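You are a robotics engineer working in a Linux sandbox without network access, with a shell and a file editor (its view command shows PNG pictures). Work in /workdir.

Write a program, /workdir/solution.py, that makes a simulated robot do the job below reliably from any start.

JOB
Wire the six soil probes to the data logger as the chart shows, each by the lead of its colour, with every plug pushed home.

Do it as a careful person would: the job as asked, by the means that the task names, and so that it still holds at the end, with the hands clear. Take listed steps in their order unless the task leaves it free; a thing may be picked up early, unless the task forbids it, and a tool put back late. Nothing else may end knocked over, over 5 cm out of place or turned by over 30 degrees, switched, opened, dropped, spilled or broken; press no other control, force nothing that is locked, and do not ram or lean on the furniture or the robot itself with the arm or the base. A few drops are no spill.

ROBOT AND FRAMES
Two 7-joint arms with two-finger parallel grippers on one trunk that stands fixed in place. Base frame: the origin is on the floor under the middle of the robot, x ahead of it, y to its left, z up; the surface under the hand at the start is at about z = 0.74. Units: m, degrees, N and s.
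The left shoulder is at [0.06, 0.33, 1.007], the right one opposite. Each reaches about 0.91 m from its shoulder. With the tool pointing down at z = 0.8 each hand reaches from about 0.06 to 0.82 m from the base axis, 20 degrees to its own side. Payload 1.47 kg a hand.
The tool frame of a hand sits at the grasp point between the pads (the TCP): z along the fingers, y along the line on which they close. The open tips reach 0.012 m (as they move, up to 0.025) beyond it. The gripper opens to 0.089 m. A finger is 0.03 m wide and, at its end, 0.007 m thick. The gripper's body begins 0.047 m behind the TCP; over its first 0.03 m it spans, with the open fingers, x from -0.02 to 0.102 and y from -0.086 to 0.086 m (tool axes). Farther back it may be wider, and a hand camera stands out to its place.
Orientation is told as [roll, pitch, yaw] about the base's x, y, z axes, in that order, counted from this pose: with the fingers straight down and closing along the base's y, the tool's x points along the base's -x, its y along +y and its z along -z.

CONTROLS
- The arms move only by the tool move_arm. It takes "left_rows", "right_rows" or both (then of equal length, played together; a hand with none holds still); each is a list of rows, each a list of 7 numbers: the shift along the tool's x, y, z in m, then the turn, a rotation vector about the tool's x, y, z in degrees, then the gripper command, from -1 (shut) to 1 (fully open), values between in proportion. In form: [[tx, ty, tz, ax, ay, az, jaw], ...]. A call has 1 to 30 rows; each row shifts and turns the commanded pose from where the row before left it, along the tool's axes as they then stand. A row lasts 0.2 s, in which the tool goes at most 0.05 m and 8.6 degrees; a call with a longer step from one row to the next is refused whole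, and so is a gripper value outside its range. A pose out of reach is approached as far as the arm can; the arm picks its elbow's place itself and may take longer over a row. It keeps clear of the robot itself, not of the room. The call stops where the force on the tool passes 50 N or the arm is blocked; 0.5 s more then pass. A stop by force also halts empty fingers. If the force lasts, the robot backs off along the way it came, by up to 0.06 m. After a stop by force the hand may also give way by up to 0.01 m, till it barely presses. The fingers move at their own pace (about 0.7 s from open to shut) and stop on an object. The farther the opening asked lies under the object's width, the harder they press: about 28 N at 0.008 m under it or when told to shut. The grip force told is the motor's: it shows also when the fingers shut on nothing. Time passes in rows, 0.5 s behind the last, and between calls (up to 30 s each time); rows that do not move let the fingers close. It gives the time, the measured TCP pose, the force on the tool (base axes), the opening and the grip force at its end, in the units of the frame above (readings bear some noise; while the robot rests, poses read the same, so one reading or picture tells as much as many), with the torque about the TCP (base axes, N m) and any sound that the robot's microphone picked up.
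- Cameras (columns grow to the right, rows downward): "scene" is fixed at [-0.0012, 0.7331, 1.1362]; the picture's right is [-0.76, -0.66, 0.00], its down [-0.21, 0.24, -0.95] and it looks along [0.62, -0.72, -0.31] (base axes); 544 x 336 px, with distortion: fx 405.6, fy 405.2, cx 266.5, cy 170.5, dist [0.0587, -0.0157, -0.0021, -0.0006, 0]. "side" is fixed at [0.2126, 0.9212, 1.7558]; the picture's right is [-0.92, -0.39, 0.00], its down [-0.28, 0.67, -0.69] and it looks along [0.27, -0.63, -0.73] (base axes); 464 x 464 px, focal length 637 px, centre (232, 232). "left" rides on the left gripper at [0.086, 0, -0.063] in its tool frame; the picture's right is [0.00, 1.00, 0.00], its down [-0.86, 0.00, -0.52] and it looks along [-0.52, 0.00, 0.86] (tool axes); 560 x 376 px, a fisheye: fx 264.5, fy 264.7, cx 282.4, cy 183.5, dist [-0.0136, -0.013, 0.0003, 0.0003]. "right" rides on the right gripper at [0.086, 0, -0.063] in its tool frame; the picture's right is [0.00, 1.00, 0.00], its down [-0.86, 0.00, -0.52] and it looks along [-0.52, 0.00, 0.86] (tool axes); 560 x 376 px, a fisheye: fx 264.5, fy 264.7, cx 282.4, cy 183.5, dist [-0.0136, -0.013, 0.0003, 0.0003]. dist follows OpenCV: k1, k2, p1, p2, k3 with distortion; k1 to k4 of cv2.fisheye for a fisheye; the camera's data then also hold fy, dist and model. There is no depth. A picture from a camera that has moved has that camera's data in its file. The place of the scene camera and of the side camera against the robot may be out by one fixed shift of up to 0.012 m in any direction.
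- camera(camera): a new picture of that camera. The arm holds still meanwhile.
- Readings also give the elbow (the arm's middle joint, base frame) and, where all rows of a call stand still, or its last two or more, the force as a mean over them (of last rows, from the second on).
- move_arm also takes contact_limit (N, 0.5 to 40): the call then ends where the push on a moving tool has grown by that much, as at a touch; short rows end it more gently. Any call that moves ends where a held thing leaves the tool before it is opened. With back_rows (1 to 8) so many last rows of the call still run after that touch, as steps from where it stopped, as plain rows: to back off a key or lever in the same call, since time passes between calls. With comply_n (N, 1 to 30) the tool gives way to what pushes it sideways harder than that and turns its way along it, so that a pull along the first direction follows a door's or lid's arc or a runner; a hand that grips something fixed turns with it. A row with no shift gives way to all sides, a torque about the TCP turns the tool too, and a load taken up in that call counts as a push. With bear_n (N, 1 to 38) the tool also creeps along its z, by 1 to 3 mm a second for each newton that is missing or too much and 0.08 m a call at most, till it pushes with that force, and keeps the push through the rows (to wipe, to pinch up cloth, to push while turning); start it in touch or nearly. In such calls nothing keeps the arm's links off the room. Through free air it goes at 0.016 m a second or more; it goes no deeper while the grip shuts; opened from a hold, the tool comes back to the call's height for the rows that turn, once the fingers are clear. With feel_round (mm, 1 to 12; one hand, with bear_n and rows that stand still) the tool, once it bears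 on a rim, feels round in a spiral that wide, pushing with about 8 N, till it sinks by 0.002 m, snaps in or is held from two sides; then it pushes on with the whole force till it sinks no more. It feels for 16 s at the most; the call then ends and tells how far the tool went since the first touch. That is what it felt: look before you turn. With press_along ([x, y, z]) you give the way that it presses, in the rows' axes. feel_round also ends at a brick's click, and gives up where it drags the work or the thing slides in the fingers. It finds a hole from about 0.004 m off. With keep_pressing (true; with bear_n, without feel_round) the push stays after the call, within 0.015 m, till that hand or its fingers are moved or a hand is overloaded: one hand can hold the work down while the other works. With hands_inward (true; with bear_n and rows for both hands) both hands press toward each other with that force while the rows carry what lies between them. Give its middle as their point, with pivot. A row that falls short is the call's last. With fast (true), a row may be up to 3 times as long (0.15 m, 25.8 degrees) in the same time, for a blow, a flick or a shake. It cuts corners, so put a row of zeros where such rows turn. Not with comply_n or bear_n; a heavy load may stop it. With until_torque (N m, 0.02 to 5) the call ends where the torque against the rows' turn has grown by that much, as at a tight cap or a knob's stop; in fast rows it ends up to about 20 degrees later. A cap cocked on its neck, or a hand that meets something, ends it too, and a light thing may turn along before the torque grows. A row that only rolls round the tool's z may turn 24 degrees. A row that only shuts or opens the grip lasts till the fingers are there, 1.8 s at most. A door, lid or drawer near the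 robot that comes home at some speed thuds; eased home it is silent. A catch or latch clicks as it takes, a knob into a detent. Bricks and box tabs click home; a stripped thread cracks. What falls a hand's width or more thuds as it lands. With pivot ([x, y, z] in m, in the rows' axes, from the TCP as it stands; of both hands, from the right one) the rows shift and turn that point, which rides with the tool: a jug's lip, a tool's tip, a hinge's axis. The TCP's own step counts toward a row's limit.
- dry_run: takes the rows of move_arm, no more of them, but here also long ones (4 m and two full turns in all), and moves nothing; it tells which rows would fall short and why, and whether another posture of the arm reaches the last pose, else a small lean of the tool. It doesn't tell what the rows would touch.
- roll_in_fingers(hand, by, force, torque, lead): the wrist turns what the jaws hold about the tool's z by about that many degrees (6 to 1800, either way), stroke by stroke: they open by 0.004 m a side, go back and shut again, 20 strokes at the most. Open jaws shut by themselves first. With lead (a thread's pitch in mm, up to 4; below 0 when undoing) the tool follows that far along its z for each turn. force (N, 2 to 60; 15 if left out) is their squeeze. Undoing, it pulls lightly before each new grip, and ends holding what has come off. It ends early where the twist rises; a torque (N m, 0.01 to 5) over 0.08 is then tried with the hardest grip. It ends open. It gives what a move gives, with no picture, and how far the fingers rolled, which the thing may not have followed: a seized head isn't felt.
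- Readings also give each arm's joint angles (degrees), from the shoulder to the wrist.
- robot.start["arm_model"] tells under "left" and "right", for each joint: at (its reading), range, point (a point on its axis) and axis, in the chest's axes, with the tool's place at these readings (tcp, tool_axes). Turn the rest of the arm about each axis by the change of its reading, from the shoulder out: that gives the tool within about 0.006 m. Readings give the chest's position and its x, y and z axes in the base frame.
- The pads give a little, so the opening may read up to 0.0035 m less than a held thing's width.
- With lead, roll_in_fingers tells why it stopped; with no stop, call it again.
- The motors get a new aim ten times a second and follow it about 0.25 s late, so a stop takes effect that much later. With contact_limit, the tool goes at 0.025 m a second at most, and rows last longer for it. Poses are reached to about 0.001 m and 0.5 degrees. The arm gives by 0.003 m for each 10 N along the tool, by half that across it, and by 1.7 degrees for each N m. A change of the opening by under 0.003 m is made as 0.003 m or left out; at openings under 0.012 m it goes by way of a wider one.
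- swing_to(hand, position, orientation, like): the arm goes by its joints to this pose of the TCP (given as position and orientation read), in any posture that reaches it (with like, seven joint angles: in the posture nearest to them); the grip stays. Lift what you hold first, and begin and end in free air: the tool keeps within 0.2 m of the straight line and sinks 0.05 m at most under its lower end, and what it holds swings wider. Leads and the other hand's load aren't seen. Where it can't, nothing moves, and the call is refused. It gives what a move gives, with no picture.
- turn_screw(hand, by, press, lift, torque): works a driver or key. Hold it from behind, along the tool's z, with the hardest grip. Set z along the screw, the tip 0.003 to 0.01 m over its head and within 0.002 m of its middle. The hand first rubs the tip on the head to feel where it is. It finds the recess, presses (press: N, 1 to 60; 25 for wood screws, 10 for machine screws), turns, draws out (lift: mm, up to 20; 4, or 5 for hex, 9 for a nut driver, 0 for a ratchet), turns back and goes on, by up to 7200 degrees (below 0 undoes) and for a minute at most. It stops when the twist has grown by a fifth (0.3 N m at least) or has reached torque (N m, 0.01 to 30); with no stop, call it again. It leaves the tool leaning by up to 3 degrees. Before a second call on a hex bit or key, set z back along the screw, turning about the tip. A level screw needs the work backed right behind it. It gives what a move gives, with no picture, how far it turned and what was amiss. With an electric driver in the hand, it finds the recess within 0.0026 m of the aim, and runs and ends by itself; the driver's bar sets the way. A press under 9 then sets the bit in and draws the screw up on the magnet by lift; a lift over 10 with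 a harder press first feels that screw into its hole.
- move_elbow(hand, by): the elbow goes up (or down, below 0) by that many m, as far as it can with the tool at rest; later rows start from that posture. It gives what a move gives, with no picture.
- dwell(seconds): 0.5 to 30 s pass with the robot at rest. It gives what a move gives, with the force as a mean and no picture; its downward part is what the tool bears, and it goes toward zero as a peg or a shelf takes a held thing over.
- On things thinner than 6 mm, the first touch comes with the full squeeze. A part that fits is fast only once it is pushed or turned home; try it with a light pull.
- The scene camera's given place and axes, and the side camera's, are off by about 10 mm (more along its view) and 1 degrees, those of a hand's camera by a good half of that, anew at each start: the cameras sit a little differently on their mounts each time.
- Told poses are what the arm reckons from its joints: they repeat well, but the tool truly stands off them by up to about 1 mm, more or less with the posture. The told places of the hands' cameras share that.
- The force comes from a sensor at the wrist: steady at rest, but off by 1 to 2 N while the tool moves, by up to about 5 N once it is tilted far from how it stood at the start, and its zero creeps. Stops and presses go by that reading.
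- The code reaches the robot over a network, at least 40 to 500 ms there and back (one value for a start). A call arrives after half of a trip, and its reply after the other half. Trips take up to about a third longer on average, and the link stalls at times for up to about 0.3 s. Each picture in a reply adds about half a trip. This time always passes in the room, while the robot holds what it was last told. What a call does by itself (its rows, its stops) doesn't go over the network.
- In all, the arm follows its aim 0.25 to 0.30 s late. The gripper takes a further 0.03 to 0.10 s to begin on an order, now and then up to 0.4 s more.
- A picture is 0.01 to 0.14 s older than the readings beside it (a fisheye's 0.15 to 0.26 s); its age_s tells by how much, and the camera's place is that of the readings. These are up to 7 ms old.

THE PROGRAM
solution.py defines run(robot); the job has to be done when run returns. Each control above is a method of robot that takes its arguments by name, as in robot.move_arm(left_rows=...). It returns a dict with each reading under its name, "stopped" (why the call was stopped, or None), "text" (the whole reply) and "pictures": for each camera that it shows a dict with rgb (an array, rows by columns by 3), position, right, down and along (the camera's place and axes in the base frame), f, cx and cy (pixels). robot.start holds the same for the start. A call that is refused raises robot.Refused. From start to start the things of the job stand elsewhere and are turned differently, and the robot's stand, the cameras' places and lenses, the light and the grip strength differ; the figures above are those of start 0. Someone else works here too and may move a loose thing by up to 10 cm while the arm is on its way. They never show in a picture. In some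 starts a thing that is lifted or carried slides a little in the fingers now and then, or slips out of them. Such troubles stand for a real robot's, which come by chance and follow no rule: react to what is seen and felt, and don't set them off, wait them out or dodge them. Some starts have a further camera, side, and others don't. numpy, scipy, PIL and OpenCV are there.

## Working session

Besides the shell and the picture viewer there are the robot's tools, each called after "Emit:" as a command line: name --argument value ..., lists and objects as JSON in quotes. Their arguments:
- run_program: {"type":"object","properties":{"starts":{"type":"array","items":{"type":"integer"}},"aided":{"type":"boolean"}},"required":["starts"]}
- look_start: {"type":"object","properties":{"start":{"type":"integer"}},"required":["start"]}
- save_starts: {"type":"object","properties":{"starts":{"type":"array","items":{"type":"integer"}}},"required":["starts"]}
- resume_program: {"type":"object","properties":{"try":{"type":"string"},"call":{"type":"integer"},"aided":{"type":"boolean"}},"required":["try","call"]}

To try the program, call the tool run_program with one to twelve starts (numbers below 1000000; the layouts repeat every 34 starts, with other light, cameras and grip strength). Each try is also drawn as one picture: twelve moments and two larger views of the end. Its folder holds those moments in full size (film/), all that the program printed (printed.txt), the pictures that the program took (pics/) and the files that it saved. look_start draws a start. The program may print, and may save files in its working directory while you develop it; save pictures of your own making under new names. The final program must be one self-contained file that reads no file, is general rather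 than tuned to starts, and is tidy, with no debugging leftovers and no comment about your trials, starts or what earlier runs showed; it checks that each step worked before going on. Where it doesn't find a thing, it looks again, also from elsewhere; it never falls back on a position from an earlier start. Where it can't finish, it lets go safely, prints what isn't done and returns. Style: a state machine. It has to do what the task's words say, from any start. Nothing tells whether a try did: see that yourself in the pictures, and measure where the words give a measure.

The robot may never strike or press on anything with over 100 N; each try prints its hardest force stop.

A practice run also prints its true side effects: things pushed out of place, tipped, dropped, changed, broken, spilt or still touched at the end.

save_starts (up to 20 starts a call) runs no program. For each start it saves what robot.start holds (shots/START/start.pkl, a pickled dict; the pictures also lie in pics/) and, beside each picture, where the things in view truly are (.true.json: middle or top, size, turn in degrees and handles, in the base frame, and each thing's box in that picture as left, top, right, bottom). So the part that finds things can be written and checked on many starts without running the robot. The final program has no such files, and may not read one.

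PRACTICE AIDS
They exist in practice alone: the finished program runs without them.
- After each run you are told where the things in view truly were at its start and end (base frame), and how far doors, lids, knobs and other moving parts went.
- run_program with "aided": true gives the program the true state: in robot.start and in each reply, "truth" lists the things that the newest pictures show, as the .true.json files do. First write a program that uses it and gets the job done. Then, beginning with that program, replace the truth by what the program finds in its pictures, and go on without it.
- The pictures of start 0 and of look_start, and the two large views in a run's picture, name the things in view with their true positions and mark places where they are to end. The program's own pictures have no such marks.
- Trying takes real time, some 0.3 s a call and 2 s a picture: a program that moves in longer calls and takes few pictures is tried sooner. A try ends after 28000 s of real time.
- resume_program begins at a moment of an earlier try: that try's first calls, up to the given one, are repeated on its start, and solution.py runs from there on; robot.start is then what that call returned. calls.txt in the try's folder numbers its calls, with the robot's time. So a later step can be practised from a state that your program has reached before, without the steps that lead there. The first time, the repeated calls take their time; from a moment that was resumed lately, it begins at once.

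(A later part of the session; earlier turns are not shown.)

```bash
cd /workdir && cat src/p1_geometry.py src/p3_plugs.py
```

```text
"""Wires six soil probes to a data logger as the chart behind the logger shows.

The hand cameras find the sockets, the chart and the plugs. A state machine then takes one plug
after the other from the table, feels it into its socket and pushes it home.
Lengths are in metres and angles in radians, unless they are said to be in degrees.
"""
from collections import Counter
from dataclasses import dataclass, field, replace
from enum import Enum, auto

import cv2
import numpy as np
from scipy.ndimage import maximum_filter
from scipy.optimize import least_squares, linear_sum_assignment
from scipy.spatial.transform import Rotation
from scipy.special import expit

UP = np.array([0.0, 0.0, 1.0])
DEG = np.pi / 180
HANDS = ("right", "left")
FINGERS_DOWN = np.diag([-1.0, 1.0, -1.0])


class Trouble(Exception):
    """A step did not work."""


# ---------------------------------------------------------------- geometry

def wrap(angle):
    return (angle + np.pi) % (2 * np.pi) - np.pi


def norm(v):
    return np.linalg.norm(v, axis=-1)


def unit(v):
    return v / norm(v)[..., None]


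def heading(yaw, rise=0.0):
    return np.array([np.cos(yaw) * np.cos(rise), np.sin(yaw) * np.cos(rise), np.sin(rise)])


def at_height(point, z):
    return np.array([point[0], point[1], z])


def grid(origin, right, down, columns, rows):
    return origin + columns[None, :, None] * right + rows[:, None, None] * down


def attitude(yaw, lean=0.0, roll=0.0):
    """Tool axes: the fingers lean toward the heading, and the whole is rolled about the heading."""
    return Rotation.from_euler("ZXY", [yaw, roll, -lean]).as_matrix() @ FINGERS_DOWN


def attitude_angles(axes):
    yaw, roll, pitch = Rotation.from_matrix(axes @ FINGERS_DOWN).as_euler("ZXY")
    return np.array([yaw, -pitch, roll])


class View:
    """A picture of a fisheye hand camera, with the camera's place."""

    def __init__(self, picture, hand, mount, grey=None):
        self.hand, self.grey = hand, grey
        self.rgb = np.asarray(picture["rgb"])
        self.focal = np.array([picture["f"], picture.get("fy", picture["f"])])
        self.centre = np.array([picture["cx"], picture["cy"]])
        self.dist = np.array(picture["dist"], float)
        self.told_place = np.array(picture["position"], float)
        self.told_axes = np.column_stack([picture["right"], picture["down"], picture["along"]])
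        self.remount(mount)

    def remount(self, mount):
        """Corrects the told place by a shift and a turn in the camera's own axes."""
        self.place = self.told_place + self.told_axes @ mount[:3]
        self.axes = self.told_axes @ Rotation.from_rotvec(mount[3:]).as_matrix()

    def _bent(self, angle):
        return angle * np.polyval([*self.dist[3::-1], 1.0], angle ** 2)

    def pixel(self, points):
        local = (points - self.place) @ self.axes
        radius = norm(local[..., :2]) + 1e-12
        scale = self._bent(np.arctan2(radius, local[..., 2])) / radius
        return local[..., :2] * scale[..., None] * self.focal + self.centre

    def ray(self, pixels):
        offset = (pixels - self.centre) / self.focal
        radius = angle = norm(offset) + 1e-12
        for _ in range(6):
            angle = angle + radius - self._bent(angle)
        sideways = offset * (np.sin(angle) / radius)[..., None]
        return np.concatenate([sideways, np.cos(angle)[..., None]], -1) @ self.axes.T

    def shows(self, points, margin=6):
        pixels = self.pixel(points)
        inside = (pixels > margin) & (pixels < np.array(self.rgb.shape[1::-1]) - margin)
        return inside.all(-1) & (norm((pixels - self.centre) / self.focal) < 1.0)

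    def sample(self, points, image=None):
        pixels = self.pixel(points).astype(np.float32)
        image = self.rgb if image is None else image
        return cv2.remap(image.astype(np.float32), pixels[..., 0], pixels[..., 1], cv2.INTER_LINEAR)


# ---------------------------------------------------------------- the plugs

BARREL_RADIUS = 0.0065
BARREL_HALF = 0.014
BOOT_LENGTH = 0.010
PIN_LENGTH = 0.014
PLUG_PROFILE = np.array([  # along the plug, and its radius there
    [-0.02, 0.0045], [-0.01, 0.007], [-0.003, 0.007], [0.003, 0.007], [0.01, 0.007], [0.02, 0.003], [0.026, 0.003]])
PLUG_SPAN = np.arange(-52, 53, 2)  # millimetres from the barrel's middle toward the pin
PLUG_SPACING = 0.011  # two plugs can't lie closer than this
MAP_STEP = 0.0015
HUES = {  # log(red / green) and log(blue / green), counted from the grey of the table
    "red": (0.86, -0.07), "yellow": (0.10, -0.82), "green": (-0.57, -0.46),
    "blue": (-0.45, 0.57), "purple": (0.45, 0.75), "white": (0.0, 0.0),
}


@dataclass
class Plug:
    """The middle of a plug's barrel and the way that its pin points."""
    colour: str
    middle: np.ndarray
    yaw: float
    rise: float = 0.0
    score: float = 0.0
    clutter: np.ndarray = field(default_factory=lambda: np.zeros(len(PLUG_SPAN)))  # how much other leads are in the way

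    @property
    def axis(self):
        return heading(self.yaw, self.rise)

    @property
    def tip(self):
        return self.middle + self.axis * (BARREL_HALF + PIN_LENGTH)

    def distance(self, points):
        """How far the points are from the plug's boot, barrel and pin."""
        spine = self.middle + np.outer(PLUG_PROFILE[:, 0], self.axis)
        return (norm(points[..., None, :] - spine) - PLUG_PROFILE[:, 1]).min(-1)

    def moved(self, change):
        """Shifted forward, to the left and up, then turned by a yaw and a rise."""
        shift = np.column_stack([heading(self.yaw), heading(self.yaw + np.pi / 2), UP]) @ change[:3]
        return replace(self, middle=self.middle + shift, yaw=wrap(self.yaw + change[3]), rise=self.rise + change[4])

    def seen_from(self, place, frame):
        """The plug in the frame that has this origin and these axes."""
        x, y, z = self.axis @ frame
        return replace(self, middle=(self.middle - place) @ frame, yaw=np.arctan2(y, x), rise=np.arcsin(z))

    def outline(self, eye, rays, blur):
        """How far each ray meets the plug's colour (barrel and cable), and how far its black boot."""
        slope = rays @ self.axis
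        steep = np.sqrt(1 - slope ** 2)
        offset = self.middle - eye
        nearest = (slope * (rays @ offset) - offset @ self.axis) / steep ** 2
        miss = np.abs(np.cross(rays, self.axis) @ offset) / steep

        def meets(start, end, radius):
            inside = np.sqrt(np.maximum(radius ** 2 - miss ** 2, 0)) * np.abs(slope)
            return (expit((radius - miss) / blur) * expit(((nearest - start) * steep + inside) / blur)
                    * expit(((end - nearest) * steep + inside) / blur))

        back = -BARREL_HALF - BOOT_LENGTH
        barrel = meets(-BARREL_HALF, BARREL_HALF, BARREL_RADIUS)
        boot = meets(back, -BARREL_HALF, np.interp(nearest, [back, -BARREL_HALF], [0.003, 0.0045]))
        cable = meets(back - 0.02, back, 0.002)
        from_behind = slope > 0
        boot = boot * (1 - np.where(from_behind, cable, barrel))
        return np.maximum(barrel, cable) * (1 - boot), boot


def disc(diameter, step):
    size = 2 * round(diameter / step / 2) + 1
    return cv2.getStructuringElement(cv2.MORPH_ELLIPSE, (size, size))


def ramp(values, low, high):
    return np.clip((values - low) / (high - low), 0, 1).astype(np.float32)


def table_grid(boxes):
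    """Points over the table in front of the boxes, as high as the axis of a lying plug."""
    middle = boxes[LOGGER].middle - (SOCKET_HEIGHT - BARREL_RADIUS) * UP
    return grid(middle, heading(0), heading(np.pi / 2), np.arange(-0.33, 0.06, MAP_STEP), np.arange(-0.54, 0.54, MAP_STEP))


def open_table(view, points, boxes):
    """Which points the view shows steeply enough, and with no box in the way."""
    back = view.place - points
    visible = view.shows(points) & (unit(back)[..., 2] > 0.55)
    for box in boxes:
        for height in np.arange(0, 0.14, 0.025):
            visible &= box.distance(points + back * height / back[..., 2:]) > 0.004
    return visible


def colour_maps(view, points, step):
    """For a level grid of points: how far each shows each lead's colour, and the black of a boot."""
    log = (np.log(view.sample(points) + 6) - view.grey).astype(np.float32)
    red, blue = log[..., 0] - log[..., 1], log[..., 2] - log[..., 1]
    maps = {}
    for colour, (hue_red, hue_blue) in HUES.items():
        strength = hue_red ** 2 + hue_blue ** 2
        if strength:
            along, aside = red * hue_red + blue * hue_blue, red * hue_blue - blue * hue_red
            maps[colour] = ramp((along - np.abs(aside)) / strength, 0.1, 0.7)
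    light = cv2.GaussianBlur(log.mean(2), (0, 0), 0.0005 / step)
    around = cv2.medianBlur((50 * np.clip(light + 3, 0, 5)).astype(np.uint8), len(disc(0.04, step))) / 50 - 3
    maps["white"] = (ramp(cv2.morphologyEx(light, cv2.MORPH_TOPHAT, disc(0.021, step)), 0.06, 0.25)
                     * ramp(light - around, 0.02, 0.14) * ramp(np.hypot(red, blue), 0.4, 0.25))
    dark = cv2.morphologyEx(log.max(2), cv2.MORPH_BLACKHAT, disc(0.017, step))
    maps["black"] = ramp(dark, 0.3, 1.1) * ramp(np.hypot(red, blue), 0.9, 0.4)
    return maps


def distinct(plugs):
    """The best seen of the plugs that stand for the same thing, the best first."""
    kept = []
    for plug in sorted(plugs, key=lambda plug: -plug.score):
        if all(norm(plug.middle - other.middle) > PLUG_SPACING for other in kept):
            kept.append(plug)
    return kept


def find_plugs(maps, points, step, colour):
    """The plugs of a colour in the maps of a grid whose columns follow x and whose rows follow y."""
    own, others = maps[colour], sum(maps[name] for name in HUES if name != colour)
    rows, columns = np.nonzero(cv2.GaussianBlur(own, (0, 0), 0.003 / step) > 0.6)
    yaws = np.arange(0, 2 * np.pi, 10 * DEG)

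    def samples(image, along, aside, places=np.s_[:], turns=np.s_[:]):
        """For each place and yaw: a map at these millimetres along and beside the plug."""
        offsets = np.multiply.outer(np.exp(1j * yaws[turns]), np.add.outer(along, 1j * np.array(aside))) / (1000 * step)
        spots = np.round(np.add.outer((columns + 1j * rows)[places], offsets))
        return image[np.clip(spots.imag.astype(int), 0, points.shape[0] - 1),
                     np.clip(spots.real.astype(int), 0, points.shape[1] - 1)]

    def share(image, along, aside):
        return samples(image, along, aside).mean((-2, -1))

    def clutter(place, turn):
        over, beside = (samples(others, PLUG_SPAN, aside, place, turn).mean(-1)
                        for aside in ([-2, 0, 2], [-17, -13, -9, 9, 13, 17]))
        return ramp(over, 0.5, 0.8) + 0.12 * beside

    barrel = share(own, np.linspace(-12, 12, 7), [-4, 0, 4])
    spill = (share(own, np.linspace(-12, 12, 5), [-11, 11]) + share(own, [-21, 21], [-5, 5])) / 2
    boot = 0.4 + 0.5 * ramp(share(maps["black"], [-22, -20, -18], [-1.5, 1.5]), 0.1, 0.7)
    scores = barrel * (1 - spill) * (boot + 0.1 * share(own, [-29, -33], [0]))
    return distinct([Plug(colour, points[rows[i], columns[i]], wrap(yaws[k]), 0.0, scores[i, k], clutter(i, k))
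                     for i, k in enumerate(scores.argmax(1)) if scores[i, k] > 0.5])


def fit_plug(views, plug, leeway):
    """Fits the plug's outline to the views. `leeway` is how far off it may be, as in Plug.moved.

    The score of the result is the share of the expected colour and black that the views show.
    """
    step, patches = 0.0006, []
    for view in views:
        points = grid(plug.middle, plug.axis, heading(plug.yaw + np.pi / 2),
                      np.arange(-0.05, 0.04, step), np.arange(-0.025, 0.025, step))
        maps, window = colour_maps(view, points, step), np.s_[21:-9, 20:-20]
        blur = 0.6 * norm(plug.middle - view.place) / view.focal[0]
        patches.append((view.place, unit(points[window] - view.place), blur,
                        np.array([maps[plug.colour][window], maps["black"][window]])))

    def compare(change):
        return [(np.array(plug.moved(change).outline(*sight)), seen) for *sight, seen in patches]

    def residuals(change):
        return np.r_[np.concatenate([(drawn - seen).ravel() for drawn, seen in compare(change)]), 2 * change / leeway]

    change = least_squares(residuals, np.zeros(5), x_scale=[0.001] * 3 + [0.05] * 2, ftol=1e-4, max_nfev=25).x
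    shares = [(drawn * seen).sum((1, 2)) / (drawn ** 2).sum((1, 2)) for drawn, seen in compare(change)]
    return replace(plug.moved(change), score=float(np.min(np.array(shares) @ [0.7, 0.3])))
```

```bash
cd /workdir && cat src/p5_arm.py && sed -n 1,75p src/p2_sockets.py
```

```text
# ---------------------------------------------------------------- the arms

FULL_GAP = 0.0888
TRAVEL_Z = 0.93
TO_AND_FRO = np.array([1, 1, -1, -1, -1, -1, 1, 1]) / 2


@dataclass(frozen=True)
class Posture:
    """A side for the elbow: its swivel, the span that counts as this side, and joint angles in degrees."""
    swivel: float
    span: tuple
    joints: tuple


ELBOW_IN = Posture(-60 * DEG, (-85 * DEG, -42 * DEG), (106, 52, -98, 106, 50, 86))
ELBOW_UP = {  # the right elbow never goes outward, as the wall is close on that side
    "right": Posture(-25 * DEG, (-42 * DEG, -14 * DEG), (107, 18, -83, 110, 19, 68)),
    "left": Posture(10 * DEG, (-6 * DEG, 35 * DEG), (25, 5, 5, 111, 0, 66)),
}


class Kinematics:
    """Where the elbow and the wrist stand for a pose of the tool.

    The swivel tells the elbow's place round the line from shoulder to wrist: 0 is on top, below 0 inward.
    """

    def __init__(self, start, hand):
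        model = start["arm_model"][hand]
        points, axes = np.array(model["point"]), unit(np.array(model["axis"]))
        self.side = 1 if hand == "left" else -1
        self.shoulder = points[0] + start["chest position"]
        self.upper_arm, self.forearm = norm(points[3] - points[0]), norm(points[4] - points[3])
        self.crank = np.arccos(abs(unit(points[4] - points[3]) @ axes[4]))
        self.hand_length = abs((model["tcp"] - points[4]) @ axes[6])
        self.hand_offset = norm(np.cross(model["tcp"] - points[4], axes[6]))

    def azimuth(self, place):
        return np.arctan2(place[1] - self.shoulder[1], place[0] - self.shoulder[0])

    def solve(self, place, axes, swivel):
        """The last joint's angle, the distance from shoulder to wrist, and the elbow's place."""
        fingers = axes[:, 2]
        top = place - self.hand_length * fingers - self.shoulder
        offset = unit(top)
        for _ in range(8):
            wrist = top - self.hand_offset * offset
            line, stretch = unit(wrist), norm(wrist)
            outward = unit(np.array([-line[1], line[0], 0]))
            bulge = np.cos(swivel) * np.cross(line, outward) + np.sin(swivel) * self.side * outward
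            bend = np.arccos(np.clip((stretch ** 2 + self.forearm ** 2 - self.upper_arm ** 2)
                                     / (2 * stretch * self.forearm), -1, 1))
            ahead = np.cos(bend + self.crank) * line - np.sin(bend + self.crank) * bulge
            offset = unit(ahead - (ahead @ fingers) * fingers)
        elbow = self.shoulder + wrist - self.forearm * (np.cos(bend) * line - np.sin(bend) * bulge)
        return -self.side * np.arctan2(offset @ axes[:, 1], -offset @ axes[:, 0]) % (2 * np.pi) - np.pi, stretch, elbow

    def within_reach(self, place, axes):
        """The place, drawn in toward the shoulder as far as it takes to get there with ease."""
        inward = unit(at_height(self.shoulder - place, 0))
        while self.solve(place, axes, 0)[1] > 0.6:
            place = place + 0.01 * inward
        return place

    def whole_turns(self, start, start_joint, goal, goal_joint):
        """The whole turns that the wrist's stop adds to the short way from one pose to another."""
        short_way = wrap(attitude_angles(goal[1])[0] - attitude_angles(start[1])[0])
        sweep = self.azimuth(goal[0]) - self.azimuth(start[0])
        return round((self.side * (goal_joint - start_joint) + sweep - short_way) / (2 * np.pi))


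class Arm:
    """One arm with its gripper and camera. `readings` is shared by both arms and kept up to date."""

    def __init__(self, robot, hand, readings):
        self.robot, self.hand, self.readings = robot, hand, readings
        self.model = Kinematics(robot.start, hand)
        self.side = self.model.side
        self.jaw = 1.0
        self.mount, self.grey = np.zeros(6), np.zeros(3)
        self.heard = ""
        self.aim = self.pose  # the commanded pose; the measured one scatters round it

    def _read(self, name):
        return np.array(self.readings[f"{self.hand}_{name}"], float)

    @property
    def place(self):
        return self._read("position")

    @property
    def axes(self):
        return Rotation.from_euler("xyz", self._read("orientation"), degrees=True).as_matrix() @ FINGERS_DOWN

    @property
    def pose(self):
        return self.place, self.axes

    @property
    def joints(self):
        return np.radians(self._read("joint angles"))

    @property
    def swivel(self):
        pose, elbow = self.pose, self._read("elbow")
        return min(np.arange(-100, 90, 5) * DEG, key=lambda swivel: norm(self.model.solve(*pose, swivel)[2] - elbow))

    @property
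    def force(self):
        return self._read("contact_force")

    @property
    def torque(self):
        return self._read("wrist_torque")

    @property
    def gap(self):
        return float(self._read("finger_gap"))

    def _call(self, control, **arguments):
        """Returns whether the control ran to its end."""
        try:
            reply = control(**arguments)
        except self.robot.Refused as refusal:
            raise Trouble(f"the {self.hand} arm refused a move ({refusal})") from refusal
        self.readings.update(reply)
        self.heard += "".join(line for line in reply["text"].splitlines() if line.startswith("heard"))
        return not reply["stopped"]

    def play(self, steps, rest=0, **options):
        """Runs steps (shift and turn in the tool's axes), then rests. False if it was stopped."""
        rows = [[*map(float, step), self.jaw] for step in [*steps, *np.zeros((rest, 6))]]
        ended = all(self._call(self.robot.move_arm, **{f"{self.hand}_rows": rows[i:i + 30]}, **options)
                    for i in range(0, len(rows), 30))
        place, axes = self.aim
        for step in steps:
            place, axes = place + axes @ step[:3], axes @ Rotation.from_rotvec(step[3:], degrees=True).as_matrix()
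        trust = 0.25 if ended and self.is_at(place, axes, 0.002) else 1.0
        turn = Rotation.from_matrix(self.axes @ axes.T).as_rotvec()
        self.aim = place + trust * (self.place - place), Rotation.from_rotvec(trust * turn).as_matrix() @ axes
        return ended

    def steps(self, *poses, stride=0.04, turns=0):
        """Steps through the poses. Each turn goes the short way, the first plus so many whole turns."""
        place, angles, steps = self.aim[0], attitude_angles(self.aim[1]), []
        for goal, axes in poses:
            change = wrap(attitude_angles(axes) - angles) + [2 * np.pi * turns, 0, 0]
            count = int(max(1, np.ceil(norm(goal - place) / stride), np.ceil(np.abs(change).sum() / (8.4 * DEG))))
            for i in range(count):
                before, after = (attitude(*(angles + change * k / count)) for k in (i, i + 1))
                steps.append([*(goal - place) @ before / count,
                              *Rotation.from_matrix(before.T @ after).as_rotvec(degrees=True)])
            place, angles, turns = goal, angles + change, 0
        return steps

    def angle_to(self, axes):
        return Rotation.from_matrix(self.axes.T @ axes).magnitude()

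    def is_at(self, place, axes, within=0.006):
        return norm(self.place - place) < within and self.angle_to(axes) < 3 * DEG

    def move(self, *poses, stride=0.04, turns=0, rest=0, **options):
        """Goes through the poses and checks that it got to the last."""
        if not self.play(self.steps(*poses, stride=stride, turns=turns), rest, **options):
            raise Trouble(f"the {self.hand} arm was stopped on its way")
        if not self.is_at(*poses[-1]):
            self.play(self.steps(poses[-1], stride=stride), rest, **options)
        if not self.is_at(*poses[-1]):
            raise Trouble(f"the {self.hand} arm fell short of its goal")

    def feel_toward(self, place, force, stride):
        """Creeps toward a place. Returns whether it touched something on the way."""
        return not self.play(self.steps((place, self.aim[1]), stride=stride), contact_limit=force)

    def shift(self, by, **options):
        self.move((self.aim[0] + by, self.aim[1]), **options)

    def press(self, along, force, **options):
        """Pushes along a direction with a force, as told by the sensor."""
        self.play(options.pop("steps", []), bear_n=float(force), press_along=(along @ self.axes).tolist(), **options)
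        self.aim = self.pose

    def twist(self, point, along, force, swing, shift, turn):
        """Pushes along a line through the point while it swings to and fro about that line.

        Meanwhile the point also makes the shift and the turn. The swing and the turn are in degrees.
        """
        axes, count = self.axes, len(TO_AND_FRO)
        steps = [[*shift / count @ axes, *(share * swing * along + turn / count) @ axes] for share in TO_AND_FRO]
        self.press(along, force, steps=steps, pivot=((point - self.place) @ axes).tolist())

    def set_gap(self, gap):
        self.jaw = 2 * gap / FULL_GAP - 1
        self.play([], rest=1)

    def rise(self):
        if self.place[2] < TRAVEL_Z - 0.02:
            self.move((self.model.within_reach(at_height(self.place, TRAVEL_Z), self.axes), self.axes))

    def travel(self, place, axes, rest=0):
        """Takes the empty hand to a pose in free air, turning the way that its wrist allows."""
        self.rise()
        self.move((place, axes), turns=self.turns_to(place, axes, self.swivel), rest=rest)

    def turns_to(self, place, axes, swivel):
        last_joint = self.model.solve(place, axes, swivel)[0]
        return self.model.whole_turns(self.pose, self.joints[6], (place, axes), last_joint)

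    def take_posture(self, posture, last_joint):
        """Swings the empty hand to a place in free air where the elbow can change sides."""
        self.rise()
        clear = np.array([min(self.place[0], 0.46), self.place[1], max(self.place[2], 0.99)])  # of the tall planters
        self.move((self.model.within_reach(clear, self.axes), self.axes))
        place = np.array([0.48, 0.08 * self.side, 0.98])
        last_joint = np.clip(last_joint, -135 * DEG, 135 * DEG)
        turn = last_joint - self.model.solve(place, attitude(0), posture.swivel)[0]
        axes, like = attitude(self.side * turn), [*posture.joints, last_joint / DEG]
        orientation = Rotation.from_matrix(axes @ FINGERS_DOWN).as_euler("xyz", degrees=True)
        if not self._call(self.robot.swing_to, hand=self.hand, position=place.tolist(),
                          orientation=orientation.tolist(), like=[float(angle) for angle in like]):
            self.aim = self.pose
            raise Trouble(f"the {self.hand} arm was stopped in a swing")
        self.aim = place, axes

    def adopt(self, posture, place, axes):
        """Puts the elbow on the posture's side, unless it is there, for work at this pose."""
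        if not posture.span[0] <= self.swivel <= posture.span[1]:
            self.take_posture(posture, self.model.solve(place, axes, posture.swivel)[0])

    def park(self, place):
        """Takes the empty hand out of the other's way. The right elbow goes inward, away from the wall."""
        axes = attitude(self.model.azimuth(place) - self.side * np.sign(self.joints[6]) * 45 * DEG)
        if self.hand == "right":
            self.adopt(ELBOW_IN, place, axes)
        self.travel(place, axes)

    def look(self):
        return View(self.robot.camera(camera=self.hand)["pictures"][self.hand], self.hand, self.mount, self.grey)


# ---------------------------------------------------------------- the logger and the planters

TABLE_Z = 0.74
SOCKET_HEIGHT = 0.045
LABEL_HEIGHT = 0.022  # over the socket
FACE_STEP = 0.0005
LOGGER = 1  # the boxes are listed from left to right


@dataclass
class Box:
    """The logger or a planter: its socket row's middle, and the yaw of the way into the sockets."""
    kind: str
    middle: np.ndarray
    yaw: float
    labels: list = field(default_factory=list)

    SHAPES = {  # sockets, their pitch, and the width, depth and height
        "logger": (6, 0.045, 0.285, 0.11, 0.088),
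        "planter": (3, 0.070, 0.200, 0.11, 0.114),
    }

    @property
    def inward(self):
        return heading(self.yaw)

    @property
    def across(self):
        return heading(self.yaw - np.pi / 2)

    @property
    def sockets(self):
        count, pitch = self.SHAPES[self.kind][:2]
        return self.middle + np.outer((np.arange(count) - (count - 1) / 2) * pitch, self.across)

    @property
    def marks(self):
        """The sockets, then their labels."""
        return np.vstack([self.sockets, self.sockets + LABEL_HEIGHT * UP])

    def moved(self, change):
        return replace(self, middle=self.middle + change[:3], yaw=self.yaw + change[3])

    def face(self, centre, half):
        """A square grid of points on the face."""
        span = np.arange(-round(half / FACE_STEP), round(half / FACE_STEP) + 1) * FACE_STEP
        return grid(centre, self.across, -UP, span, span)

    def distance(self, points):
        """How far the points are from the box; below zero inside it."""
        size = np.array(self.SHAPES[self.kind][2:])
        centre = self.middle + self.inward * size[1] / 2 + UP * (size[2] / 2 - SOCKET_HEIGHT)
        beyond = np.abs((points - centre) @ np.column_stack([self.across, self.inward, UP])) - size / 2
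        return norm(np.maximum(beyond, 0)) + np.minimum(beyond.max(-1), 0)


def likeness(image, model):
    match = cv2.matchTemplate(image.astype(np.float32), model.astype(np.float32), cv2.TM_CCOEFF_NORMED)
    return np.pad(np.nan_to_num(match), len(model) // 2)


def ring_likeness(patch, kind, step):
    """How much each place of a head-on picture of a box's face looks like a socket's ring."""
    half = round(0.0105 / step)
    radius = np.hypot(*np.mgrid[-half:half + 1, -half:half + 1]) * step
    ring, hole = (expit((r - radius) / 0.0007) for r in (0.008, 0.0026))
    if kind == "logger":
        image, model = patch.mean(2) / (patch.mean() + 1), ring - hole
    else:
        log = np.log(patch + 8)
        image = np.dstack([log[..., 0] - log[..., 2], 0.6 * log[..., 0]])
        model = np.dstack([ring - 0.6 * hole, -0.2 * ring - 0.6 * hole])
    return likeness(image, model)
```

```bash
cd /workdir && cat src/p6_plan.py
```

```text
# ---------------------------------------------------------------- what is where, and what to do next

GRIP_GAP = 0.022
CARRY_HEIGHT = 0.09
FINGER_DEPTH = 0.0245
FINGER_TIPS = np.array([[x, y * side, FINGER_DEPTH] for x in np.linspace(-0.016, 0.016, 9)
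                        for y in (0.011, 0.0145, 0.018) for side in (1, -1)])
GRIPPER_SECTIONS = np.array([  # tool z, least and greatest x, half width
    [0.0245, -0.016, 0.016, 0.018], [0.011, -0.016, 0.016, 0.025], [-0.018, -0.016, 0.016, 0.027],
    [-0.032, -0.014, 0.014, 0.044], [-0.043, -0.007, 0.007, 0.062], [-0.05, -0.007, 0.007, 0.062],
    [-0.045, -0.024, 0.024, 0.048], [-0.065, -0.026, 0.026, 0.053], [-0.085, -0.028, 0.028, 0.05],
    [-0.105, -0.03, 0.03, 0.049], [-0.085, -0.055, -0.03, 0.018], [-0.05, 0.075, 0.108, 0.016]])
OPEN_HULL, HOLDING_HULL, SHUT_HULL = (
    np.array([[x, y * (half - closing * (high < 0.02 and z > -0.06)), z] for z, low, high, half in GRIPPER_SECTIONS
              for x in np.linspace(low, high, 3) for y in np.linspace(-1, 1, 5)])
    for closing in (0, GRIP_GAP / 2 - BARREL_RADIUS, GRIP_GAP / 2))
STANDOFF = 0.02
LEAST_CLEARANCE = 0.005
RAKE_ROLL, RAKE_STROKE = 38 * DEG, 0.045
RELAY_COST, RAKE_COST = 0.15, 0.25  # over that of the easiest way straight into a socket


@dataclass(frozen=True)
class Grip:
    """The fingers' lean and roll in degrees, and the barrel's place from the pads' middle in millimetres."""
    lean: int
    roll: int
    ahead: int
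    aside: int = 0


# A firm grip lets the barrel's front stand out, so that it can be pushed home.
# A slight one, also on the boot or the pin, serves to lay the plug elsewhere.
FIRM_GRIPS = [Grip(lean, roll, 9) for lean, roll in ((3, 0), (7, 0), (3, 7), (3, -7), (7, 7), (7, -7), (12, 0))]
SLIGHT_GRIPS = [Grip(0, roll, ahead) for roll in (0, 7, -7, 12, -12, 16, -16, 20, -20)
                for ahead in (9, -5, 18, -16, 32, -32) if abs(roll) <= 12 or abs(ahead) < 20]


@dataclass(frozen=True)
class Twist:
    """The hand's roll at a socket, and how far it swings to either side while it pushes, in degrees."""
    roll: int
    swing: int


TWISTS = [Twist(roll, swing) for roll in (0, 7, -7, 14, -14, 20, -20, 26, -26) for swing in (12, 9)]


def hand_frame(axes):
    """The tool's axes named like the base's: x toward the held plug's pin, z up."""
    return axes @ FINGERS_DOWN


def hull_at(place, axes, hull=OPEN_HULL):
    return place + hull @ axes.T


def parking(side, middle):
    """Where the hand of this side waits while the other one works round the middle."""
    return np.array([0.33, np.clip(middle[1] + 0.4 * side, -0.38, 0.56), 0.97])


@dataclass
class Route:
    """A way to take a plug into a socket. With a spot, or with a stroke of the shut fingers that rakes it
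    away from a box, it only gets the plug to a better place on the table."""
    arm: Arm
    posture: Posture
    plug: Plug
    pose: tuple  # of the hand, down at the plug
    cost: float
    grip: Grip = None
    socket: Socket = None
    twist: Twist = None
    spot: Plug = None
    stroke: np.ndarray = None


def cheapest(routes):
    return min((route for route in routes if route is not None), key=lambda route: route.cost, default=None)


class Bench:
    """The boxes, the sockets and the loose plugs as last seen, and the routes that they allow."""

    def __init__(self, arms, boxes, sockets):
        self.arms, self.boxes, self.sockets = arms, boxes, sockets
        self.table_z = np.mean([box.middle[2] for box in boxes]) - SOCKET_HEIGHT
        self.loose = {colour: [] for colour in HUES}
        self.points = table_grid(boxes)
        self.room = np.zeros(self.points.shape[:2])
        self.front = boxes[LOGGER].middle[0]  # the table reaches at least this far toward the robot
        self.stance = None  # the arm at work and its posture
        self.attempts = Counter()  # by colour, since its last plug went home
        self.missed_places = []  # where the fingers failed to get a plug
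        self.used_spots = []
        self.known_twists = {}
        self.missed_sockets = []  # where a plug failed to go in, and with which stance

    def place_box(self, number, box):
        self.boxes[number], self.known_twists = box, {}

    def place_of(self, socket):
        return self.boxes[socket.box].sockets[socket.number]

    def seated(self, socket):
        """The plug as it stands when it is home in the socket."""
        box = self.boxes[socket.box]
        return Plug(socket.colour, self.place_of(socket) - BARREL_HALF * box.inward, box.yaw)

    def stuck(self, view, socket):
        """The plug that the view shows in the socket, home or not. None if there is none."""
        guess = self.seated(socket).moved(np.array([-0.004, 0, 0, 0, 0]))
        plug = fit_plug([view], guess, np.array([0.01, 0.0003, 0.00005, 0.03, 0.02]))
        return plug if plug.score > 0.65 else None

    def is_bare(self, view, socket):
        """Whether the view shows the socket with no plug in it."""
        return (self.stuck(view, socket) is None
                and find_mark(view, self.boxes[socket.box], self.place_of(socket), 0.002) is not None)

    def resting(self, plug):
        """A loose plug as it can lie: flat on the table, unless it was clearly seen to lie on something."""
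        rise = plug.rise if abs(plug.rise) > 4 * DEG else 0.0
        lowest = self.table_z + BARREL_RADIUS + BARREL_HALF * abs(np.sin(rise))
        return replace(plug, middle=at_height(plug.middle, max(plug.middle[2], lowest)), rise=rise)

    def empty(self, colour):
        return [socket for socket in self.sockets if socket.colour == colour and not socket.done]

    def wanted(self, colour):
        """The best seen loose plugs of a colour, as many as it has empty sockets."""
        return self.loose[colour][:len(self.empty(colour))]

    def filled(self, box):
        return [socket.number for socket in self.sockets if socket.box == box and socket.done]

    def box_distance(self, points):
        return np.min([box.distance(points) for box in self.boxes], 0)

    def update(self, view):
        """Notes the plugs and the free room that the view shows. Returns the plugs."""
        points, visible = self.points, open_table(view, self.points, self.boxes)
        rays = unit(points - view.place)
        for socket in self.sockets:
            if socket.done:
                visible &= sum(self.seated(socket).outline(view.place, rays, 0.001)) < 0.1
        maps = {name: image * visible for name, image in colour_maps(view, points, MAP_STEP).items()}
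        found = [plug for colour in HUES if self.empty(colour) for plug in find_plugs(maps, points, MAP_STEP, colour)]
        bare = visible & (sum(maps.values()) < 0.6) & (np.log(view.sample(points).max(2) + 6) > view.grey.max() - 1)
        for plug in found:
            bare &= norm(points - plug.tip) > 0.003
        bare = cv2.morphologyEx(bare.astype(np.uint8), cv2.MORPH_CLOSE, np.ones((2, 2), np.uint8))
        self.room = cv2.distanceTransform(bare, cv2.DIST_L2, 3) * MAP_STEP
        for colour, plugs in self.loose.items():
            plugs = [replace(plug, score=0.98 * plug.score) for plug in plugs
                     if self.room.flat[norm(points - plug.middle).argmin()] < 0.003]
            self.loose[colour] = distinct(plugs + [plug for plug in found if plug.colour == colour])[:2]
        return found

    def forget(self, plug):
        self.loose[plug.colour] = [other for other in self.loose[plug.colour]
                                   if norm(other.middle - plug.middle) > PLUG_SPACING]

    def note(self, plug):
        self.forget(plug)
        self.loose[plug.colour].insert(0, plug)

    def neighbours(self, plug):
        return [other for colour in HUES for other in self.wanted(colour)
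                if PLUG_SPACING < norm(other.middle - plug.middle) < 0.06]

    # ------------------------------------------------------------ poses of the hand

    def grip_pose(self, plug, grip):
        """The pose round a lying plug in which the fingers just touch the table."""
        axes = attitude(plug.yaw, grip.lean * DEG + plug.rise, grip.roll * DEG)
        line = plug.middle + axes[:, :2] @ [grip.ahead, grip.aside] / 1000
        return line + axes[:, 2] * (self.table_z - (FINGER_TIPS @ axes[2]).min() - line[2]) / axes[2, 2], axes

    def socket_pose(self, socket, held, roll, depth):
        """The pose that puts the tip of a held plug this deep into the socket."""
        box = self.boxes[socket.box]
        axes = attitude(box.yaw, -held.rise, roll * DEG)
        return self.place_of(socket) + depth * box.inward - hand_frame(axes) @ held.tip, axes

    def clearance(self, place, axes, hull=OPEN_HULL):
        """How far the gripper stays from the boxes and from the plugs in them."""
        hull = hull_at(place, axes, hull)
        return min([self.box_distance(hull).min()]
                   + [self.seated(socket).distance(hull).min() - 0.001 for socket in self.sockets if socket.done])

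    def finger_room(self, plug, grip):
        """How far the fingers stay from this plug and from its neighbours when they come down round it."""
        place, axes = self.grip_pose(plug, grip)
        tips = place + FINGER_TIPS @ axes.T
        tips += np.outer(plug.middle[2] - tips[:, 2], axes[:, 2] / axes[2, 2])
        return min(other.distance(tips).min() for other in [plug, *self.neighbours(plug)])

    def last_joint(self, arm, posture, place, axes):
        """The last joint's angle at a pose, or None where the arm can't well get there."""
        angle, stretch, elbow = arm.model.solve(place, axes, posture.swivel)
        middle = self.boxes[LOGGER].middle
        apart = min(norm((point - parking(-arm.side, middle))[:2]) for point in (place, place + 0.08 * axes[:, 0]))
        if 0.24 < stretch < 0.627 and -158 * DEG < angle < 165 * DEG and apart > 0.19 and elbow[1] > middle[1] - 0.42:
            return angle
        return None

    def joins(self, route, goal):
        """Whether the arm gets from the plug to a pose, turning the hand the short way."""
        joints = [self.last_joint(route.arm, route.posture, *pose) for pose in (route.pose, goal)]
        return None not in joints and route.arm.model.whole_turns(route.pose, joints[0], goal, joints[1]) == 0

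    # ------------------------------------------------------------ routes

    def stances(self, plug, pose, cost, **details):
        """A route for each arm and posture that reaches the pose."""
        tips = pose[0] + FINGER_DEPTH * pose[1][:, 2]
        cost += sum(0.2 * ramp(norm(tips - place), 0.03, 0.005) for place in self.missed_places)
        return [Route(arm, posture, plug, pose, cost + 0.008 * ((arm, posture) != self.stance), **details)
                for arm in self.arms.values() for posture in (ELBOW_UP[arm.hand], ELBOW_IN)
                if self.last_joint(arm, posture, *pose) is not None]

    def takes(self, plug, grips):
        """The ways to take hold of a plug, the cheapest first."""
        takes = []
        for grip in grips:
            tightness = {aside: 40 * max(0, 0.002 - self.finger_room(plug, replace(grip, aside=aside))) + 0.002 * abs(aside)
                         for aside in ((0, 2, -2, 4, -4, 6, -6) if self.neighbours(plug) else (0,))}
            grip = replace(grip, aside=min(tightness, key=tightness.get))
            pose = self.grip_pose(plug, grip)
            if self.clearance(*pose) > LEAST_CLEARANCE:
                cost = (0.002 * (grip.lean + abs(grip.roll) + abs(grip.ahead - 9)) + tightness[grip.aside]
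                        + 0.4 * plug.clutter[np.abs(PLUG_SPAN + grip.ahead) < 20].max())
                takes += self.stances(plug, pose, cost, grip=grip)
        return sorted(takes, key=lambda take: take.cost)

    def twists(self, socket, lean):
        """The twists for which the boxes and their plugs leave room at a socket, with their costs, the cheapest first."""
        key = socket.box, socket.number, lean
        if key not in self.known_twists:
            held, options = Plug(socket.colour, np.array([0.009, 0, -0.0225]), 0, -lean * DEG), []
            around = [thing for thing in self.boxes + [self.seated(other) for other in self.sockets if other.done]
                      if thing is not self.boxes[socket.box] and thing.distance(self.place_of(socket)) < 0.12]
            for twist in TWISTS:
                rolls = twist.roll - twist.swing, twist.roll + twist.swing
                before, home, beyond = (np.vstack([hull_at(*self.socket_pose(socket, held, roll, depth), HOLDING_HULL)
                                                   for roll in rolls]) for depth in (-STANDOFF, PIN_LENGTH, PIN_LENGTH + 0.004))
                room = min((thing.distance(np.vstack([before, beyond])).min() for thing in around), default=1)
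                if room > 0.002 and self.boxes[socket.box].distance(home).min() > LEAST_CLEARANCE:
                    options.append((0.002 * abs(twist.roll) + 0.01 * (12 - twist.swing) + 8 * max(0, 0.012 - room), twist))
            options.sort(key=lambda option: option[0])
            self.known_twists[key] = options
        return self.known_twists[key]

    def into_socket(self, take, socket):
        """The take as a route to the socket, if the arm gets there with room to twist the plug. Else None."""
        held = take.plug.seen_from(take.pose[0], hand_frame(take.pose[1]))
        least = min((cost for grip in FIRM_GRIPS for cost, _ in self.twists(socket, grip.lean)), default=0)
        for cost, twist in self.twists(socket, take.grip.lean)[:7]:
            home, *swung = (self.socket_pose(socket, held, twist.roll + side * twist.swing, PIN_LENGTH + 0.006)
                            for side in (0, 1, -1))
            if self.joins(take, home):
                angle, stretch = np.abs([take.arm.model.solve(*pose, take.posture.swivel)[:2] for pose in swung]).max(0)
                if stretch < 0.638 and angle < 170 * DEG:
                    cost += (max(0, angle / DEG - 150) / 1000 + max(0, stretch - 0.62) - least
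                             + 0.06 * self.missed_sockets.count((socket, take.arm, take.posture)))
                    return replace(take, socket=socket, twist=twist, cost=take.cost + cost)
        return None

    def direct_route(self, plug, socket):
        best = None
        for take in self.takes(plug, FIRM_GRIPS):
            if best is None or take.cost < best.cost:
                best = cheapest([best, self.into_socket(take, socket)])
        return best

    def spots(self, plug):
        """Places and headings in which the plug could be laid down, the handiest first."""
        points, room = self.points[::16, ::16].reshape(-1, 3), self.room[::16, ::16].ravel()
        usable = (self.box_distance(points) > 0.085) & (points[:, 0] > self.front) & (room > 0.006)
        for other in self.sockets:
            if other.colour == plug.colour and other.done:
                usable &= norm(points - self.place_of(other)) < 0.42
        for other in [other for other in self.used_spots if other.colour == plug.colour][-3:]:
            usable &= norm(points - other.middle) > 0.05
        spots = [(abs(norm(point - plug.middle) - 0.04) + 0.04 * abs(turn) + 8 * max(0, 0.032 - free),
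                  Plug(plug.colour, point, wrap(plug.yaw + turn), score=1.0))
                 for point, free in zip(points[usable], room[usable]) for turn in np.arange(-150, 151, 30) * DEG]
        return [spot for _, spot in sorted(spots, key=lambda entry: entry[0])[:500]]

    def relay_route(self, takes, socket):
        """A route by one of the best takes to a free spot from which the plug can go straight to the socket."""
        takes = [take for take in takes if take.cost < takes[0].cost + 0.03][:6]
        for spot in self.spots(takes[0].plug) if takes else ():
            take = next((take for take in takes if self.joins(take, self.grip_pose(spot, take.grip))), None)
            spring = np.clip(0.6 * wrap(takes[0].plug.yaw - spot.yaw), -0.5, 0.5)  # the lead turns the plug back
            onward = (self.direct_route(replace(spot, yaw=spot.yaw + turn), socket)
                      for turn in (min(spring, -0.2), max(spring, 0.2)))
            if take and all(route and route.cost < RELAY_COST for route in onward):
                return replace(take, socket=socket, spot=spot, cost=take.cost + RELAY_COST)
        return None

    def rake_route(self, plug, socket):
        """A route that brings the shut fingers down between a box and a plug that lies close to it."""
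        box, routes = min(self.boxes, key=lambda box: box.distance(plug.middle)), []
        for side in (1, -1) if box.distance(plug.middle) < 0.06 else ():
            axes = attitude(box.yaw + side * np.pi / 2, 0, -side * RAKE_ROLL)
            edge = axes @ [0, side * 0.007, FINGER_DEPTH]
            behind = [at_height(plug.middle + distance * box.inward, self.table_z) - edge
                      for distance in np.arange(0.018, 0.001, -0.002)]
            place = next((place for place in behind if self.clearance(place, axes, SHUT_HULL) > LEAST_CLEARANCE), None)
            if place is not None:
                routes += self.stances(plug, (place, axes), RAKE_COST, socket=socket, stroke=-RAKE_STROKE * box.inward)
        return cheapest(route for route in routes if self.joins(route, (route.pose[0] + route.stroke, route.pose[1])))

    def route(self, plug, socket):
        """The cheapest route for the plug, or None."""
        direct = self.direct_route(plug, socket)
        if direct and direct.cost < RELAY_COST:
            return direct
        return cheapest([direct, self.relay_route(self.takes(plug, SLIGHT_GRIPS), socket), self.rake_route(plug, socket)])

    def carry_path(self, start, goal):
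        """Poses that take a held plug from one pose to another, low over the table and round the boxes."""
        angles = attitude_angles(start[1])
        turn = wrap(attitude_angles(goal[1]) - angles)
        poses = [(at_height(start[0], max(start[0][2], self.table_z + 0.055)), start[1])]
        for share in np.linspace(0, 1, 7):
            place = at_height(start[0] + share * (goal[0] - start[0]), self.table_z + CARRY_HEIGHT)
            axes = attitude(*(angles + share * turn))
            while self.box_distance(place) < 0.085 or self.clearance(place, axes) < 0.01:
                place = place - 0.005 * self.boxes[LOGGER].inward
            poses.append((place, axes))
        return poses + [goal]

    def hindrance(self, plug, socket):
        """How much a lead in this socket would be in the way of picking up the other plugs."""
        box = self.boxes[socket.box]
        offsets = [other.middle - self.place_of(socket) for colour in HUES
                   for other in self.wanted(colour) if other is not plug]
        return sum(ramp(abs(offset @ box.across), 0.05, 0.025) * ramp(-offset @ box.inward, 0.16, 0.06)
                   for offset in offsets)

    def endangers(self, plug):
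        """Whether the lead's other plug lies nearer the table's edge, so that the lead could push it off."""
        return any(self.box_distance(other.middle) > 0.17 and other.middle[0] < plug.middle[0] - 0.01
                   for other in self.wanted(plug.colour))

    def next_route(self):
        """The route to take next, or None. First comes what lies near the boxes and is easy to get."""
        moves = []
        for colour in HUES:
            plugs, sockets = self.wanted(colour), self.empty(colour)
            effort = [[min(getattr(self.direct_route(plug, socket), "cost", 1), RELAY_COST) for socket in sockets]
                      for plug in plugs]
            for i, j in np.ndindex(len(plugs), len(sockets)):
                plug, socket = plugs[i], sockets[j]
                regret = effort[i][j] + effort[1 - i][1 - j] - effort[i][1 - j] - effort[1 - i][j] if len(plugs) > 1 else 0
                moves.append((np.clip(self.box_distance(plug.middle), 0.07, 0.16) + max(regret, 0) + 0.03 * len(sockets)
                              + 0.15 * self.hindrance(plug, socket) + 0.2 * effort[i][j] + 0.02 * self.attempts[colour]
                              + 0.05 * norm(self.place_of(socket) - plug.middle) + 0.3 * self.endangers(plug), plug, socket))
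        routes = (self.route(plug, socket) for _, plug, socket in sorted(moves, key=lambda move: move[0]))
        return next((route for route in routes if route), None)
```

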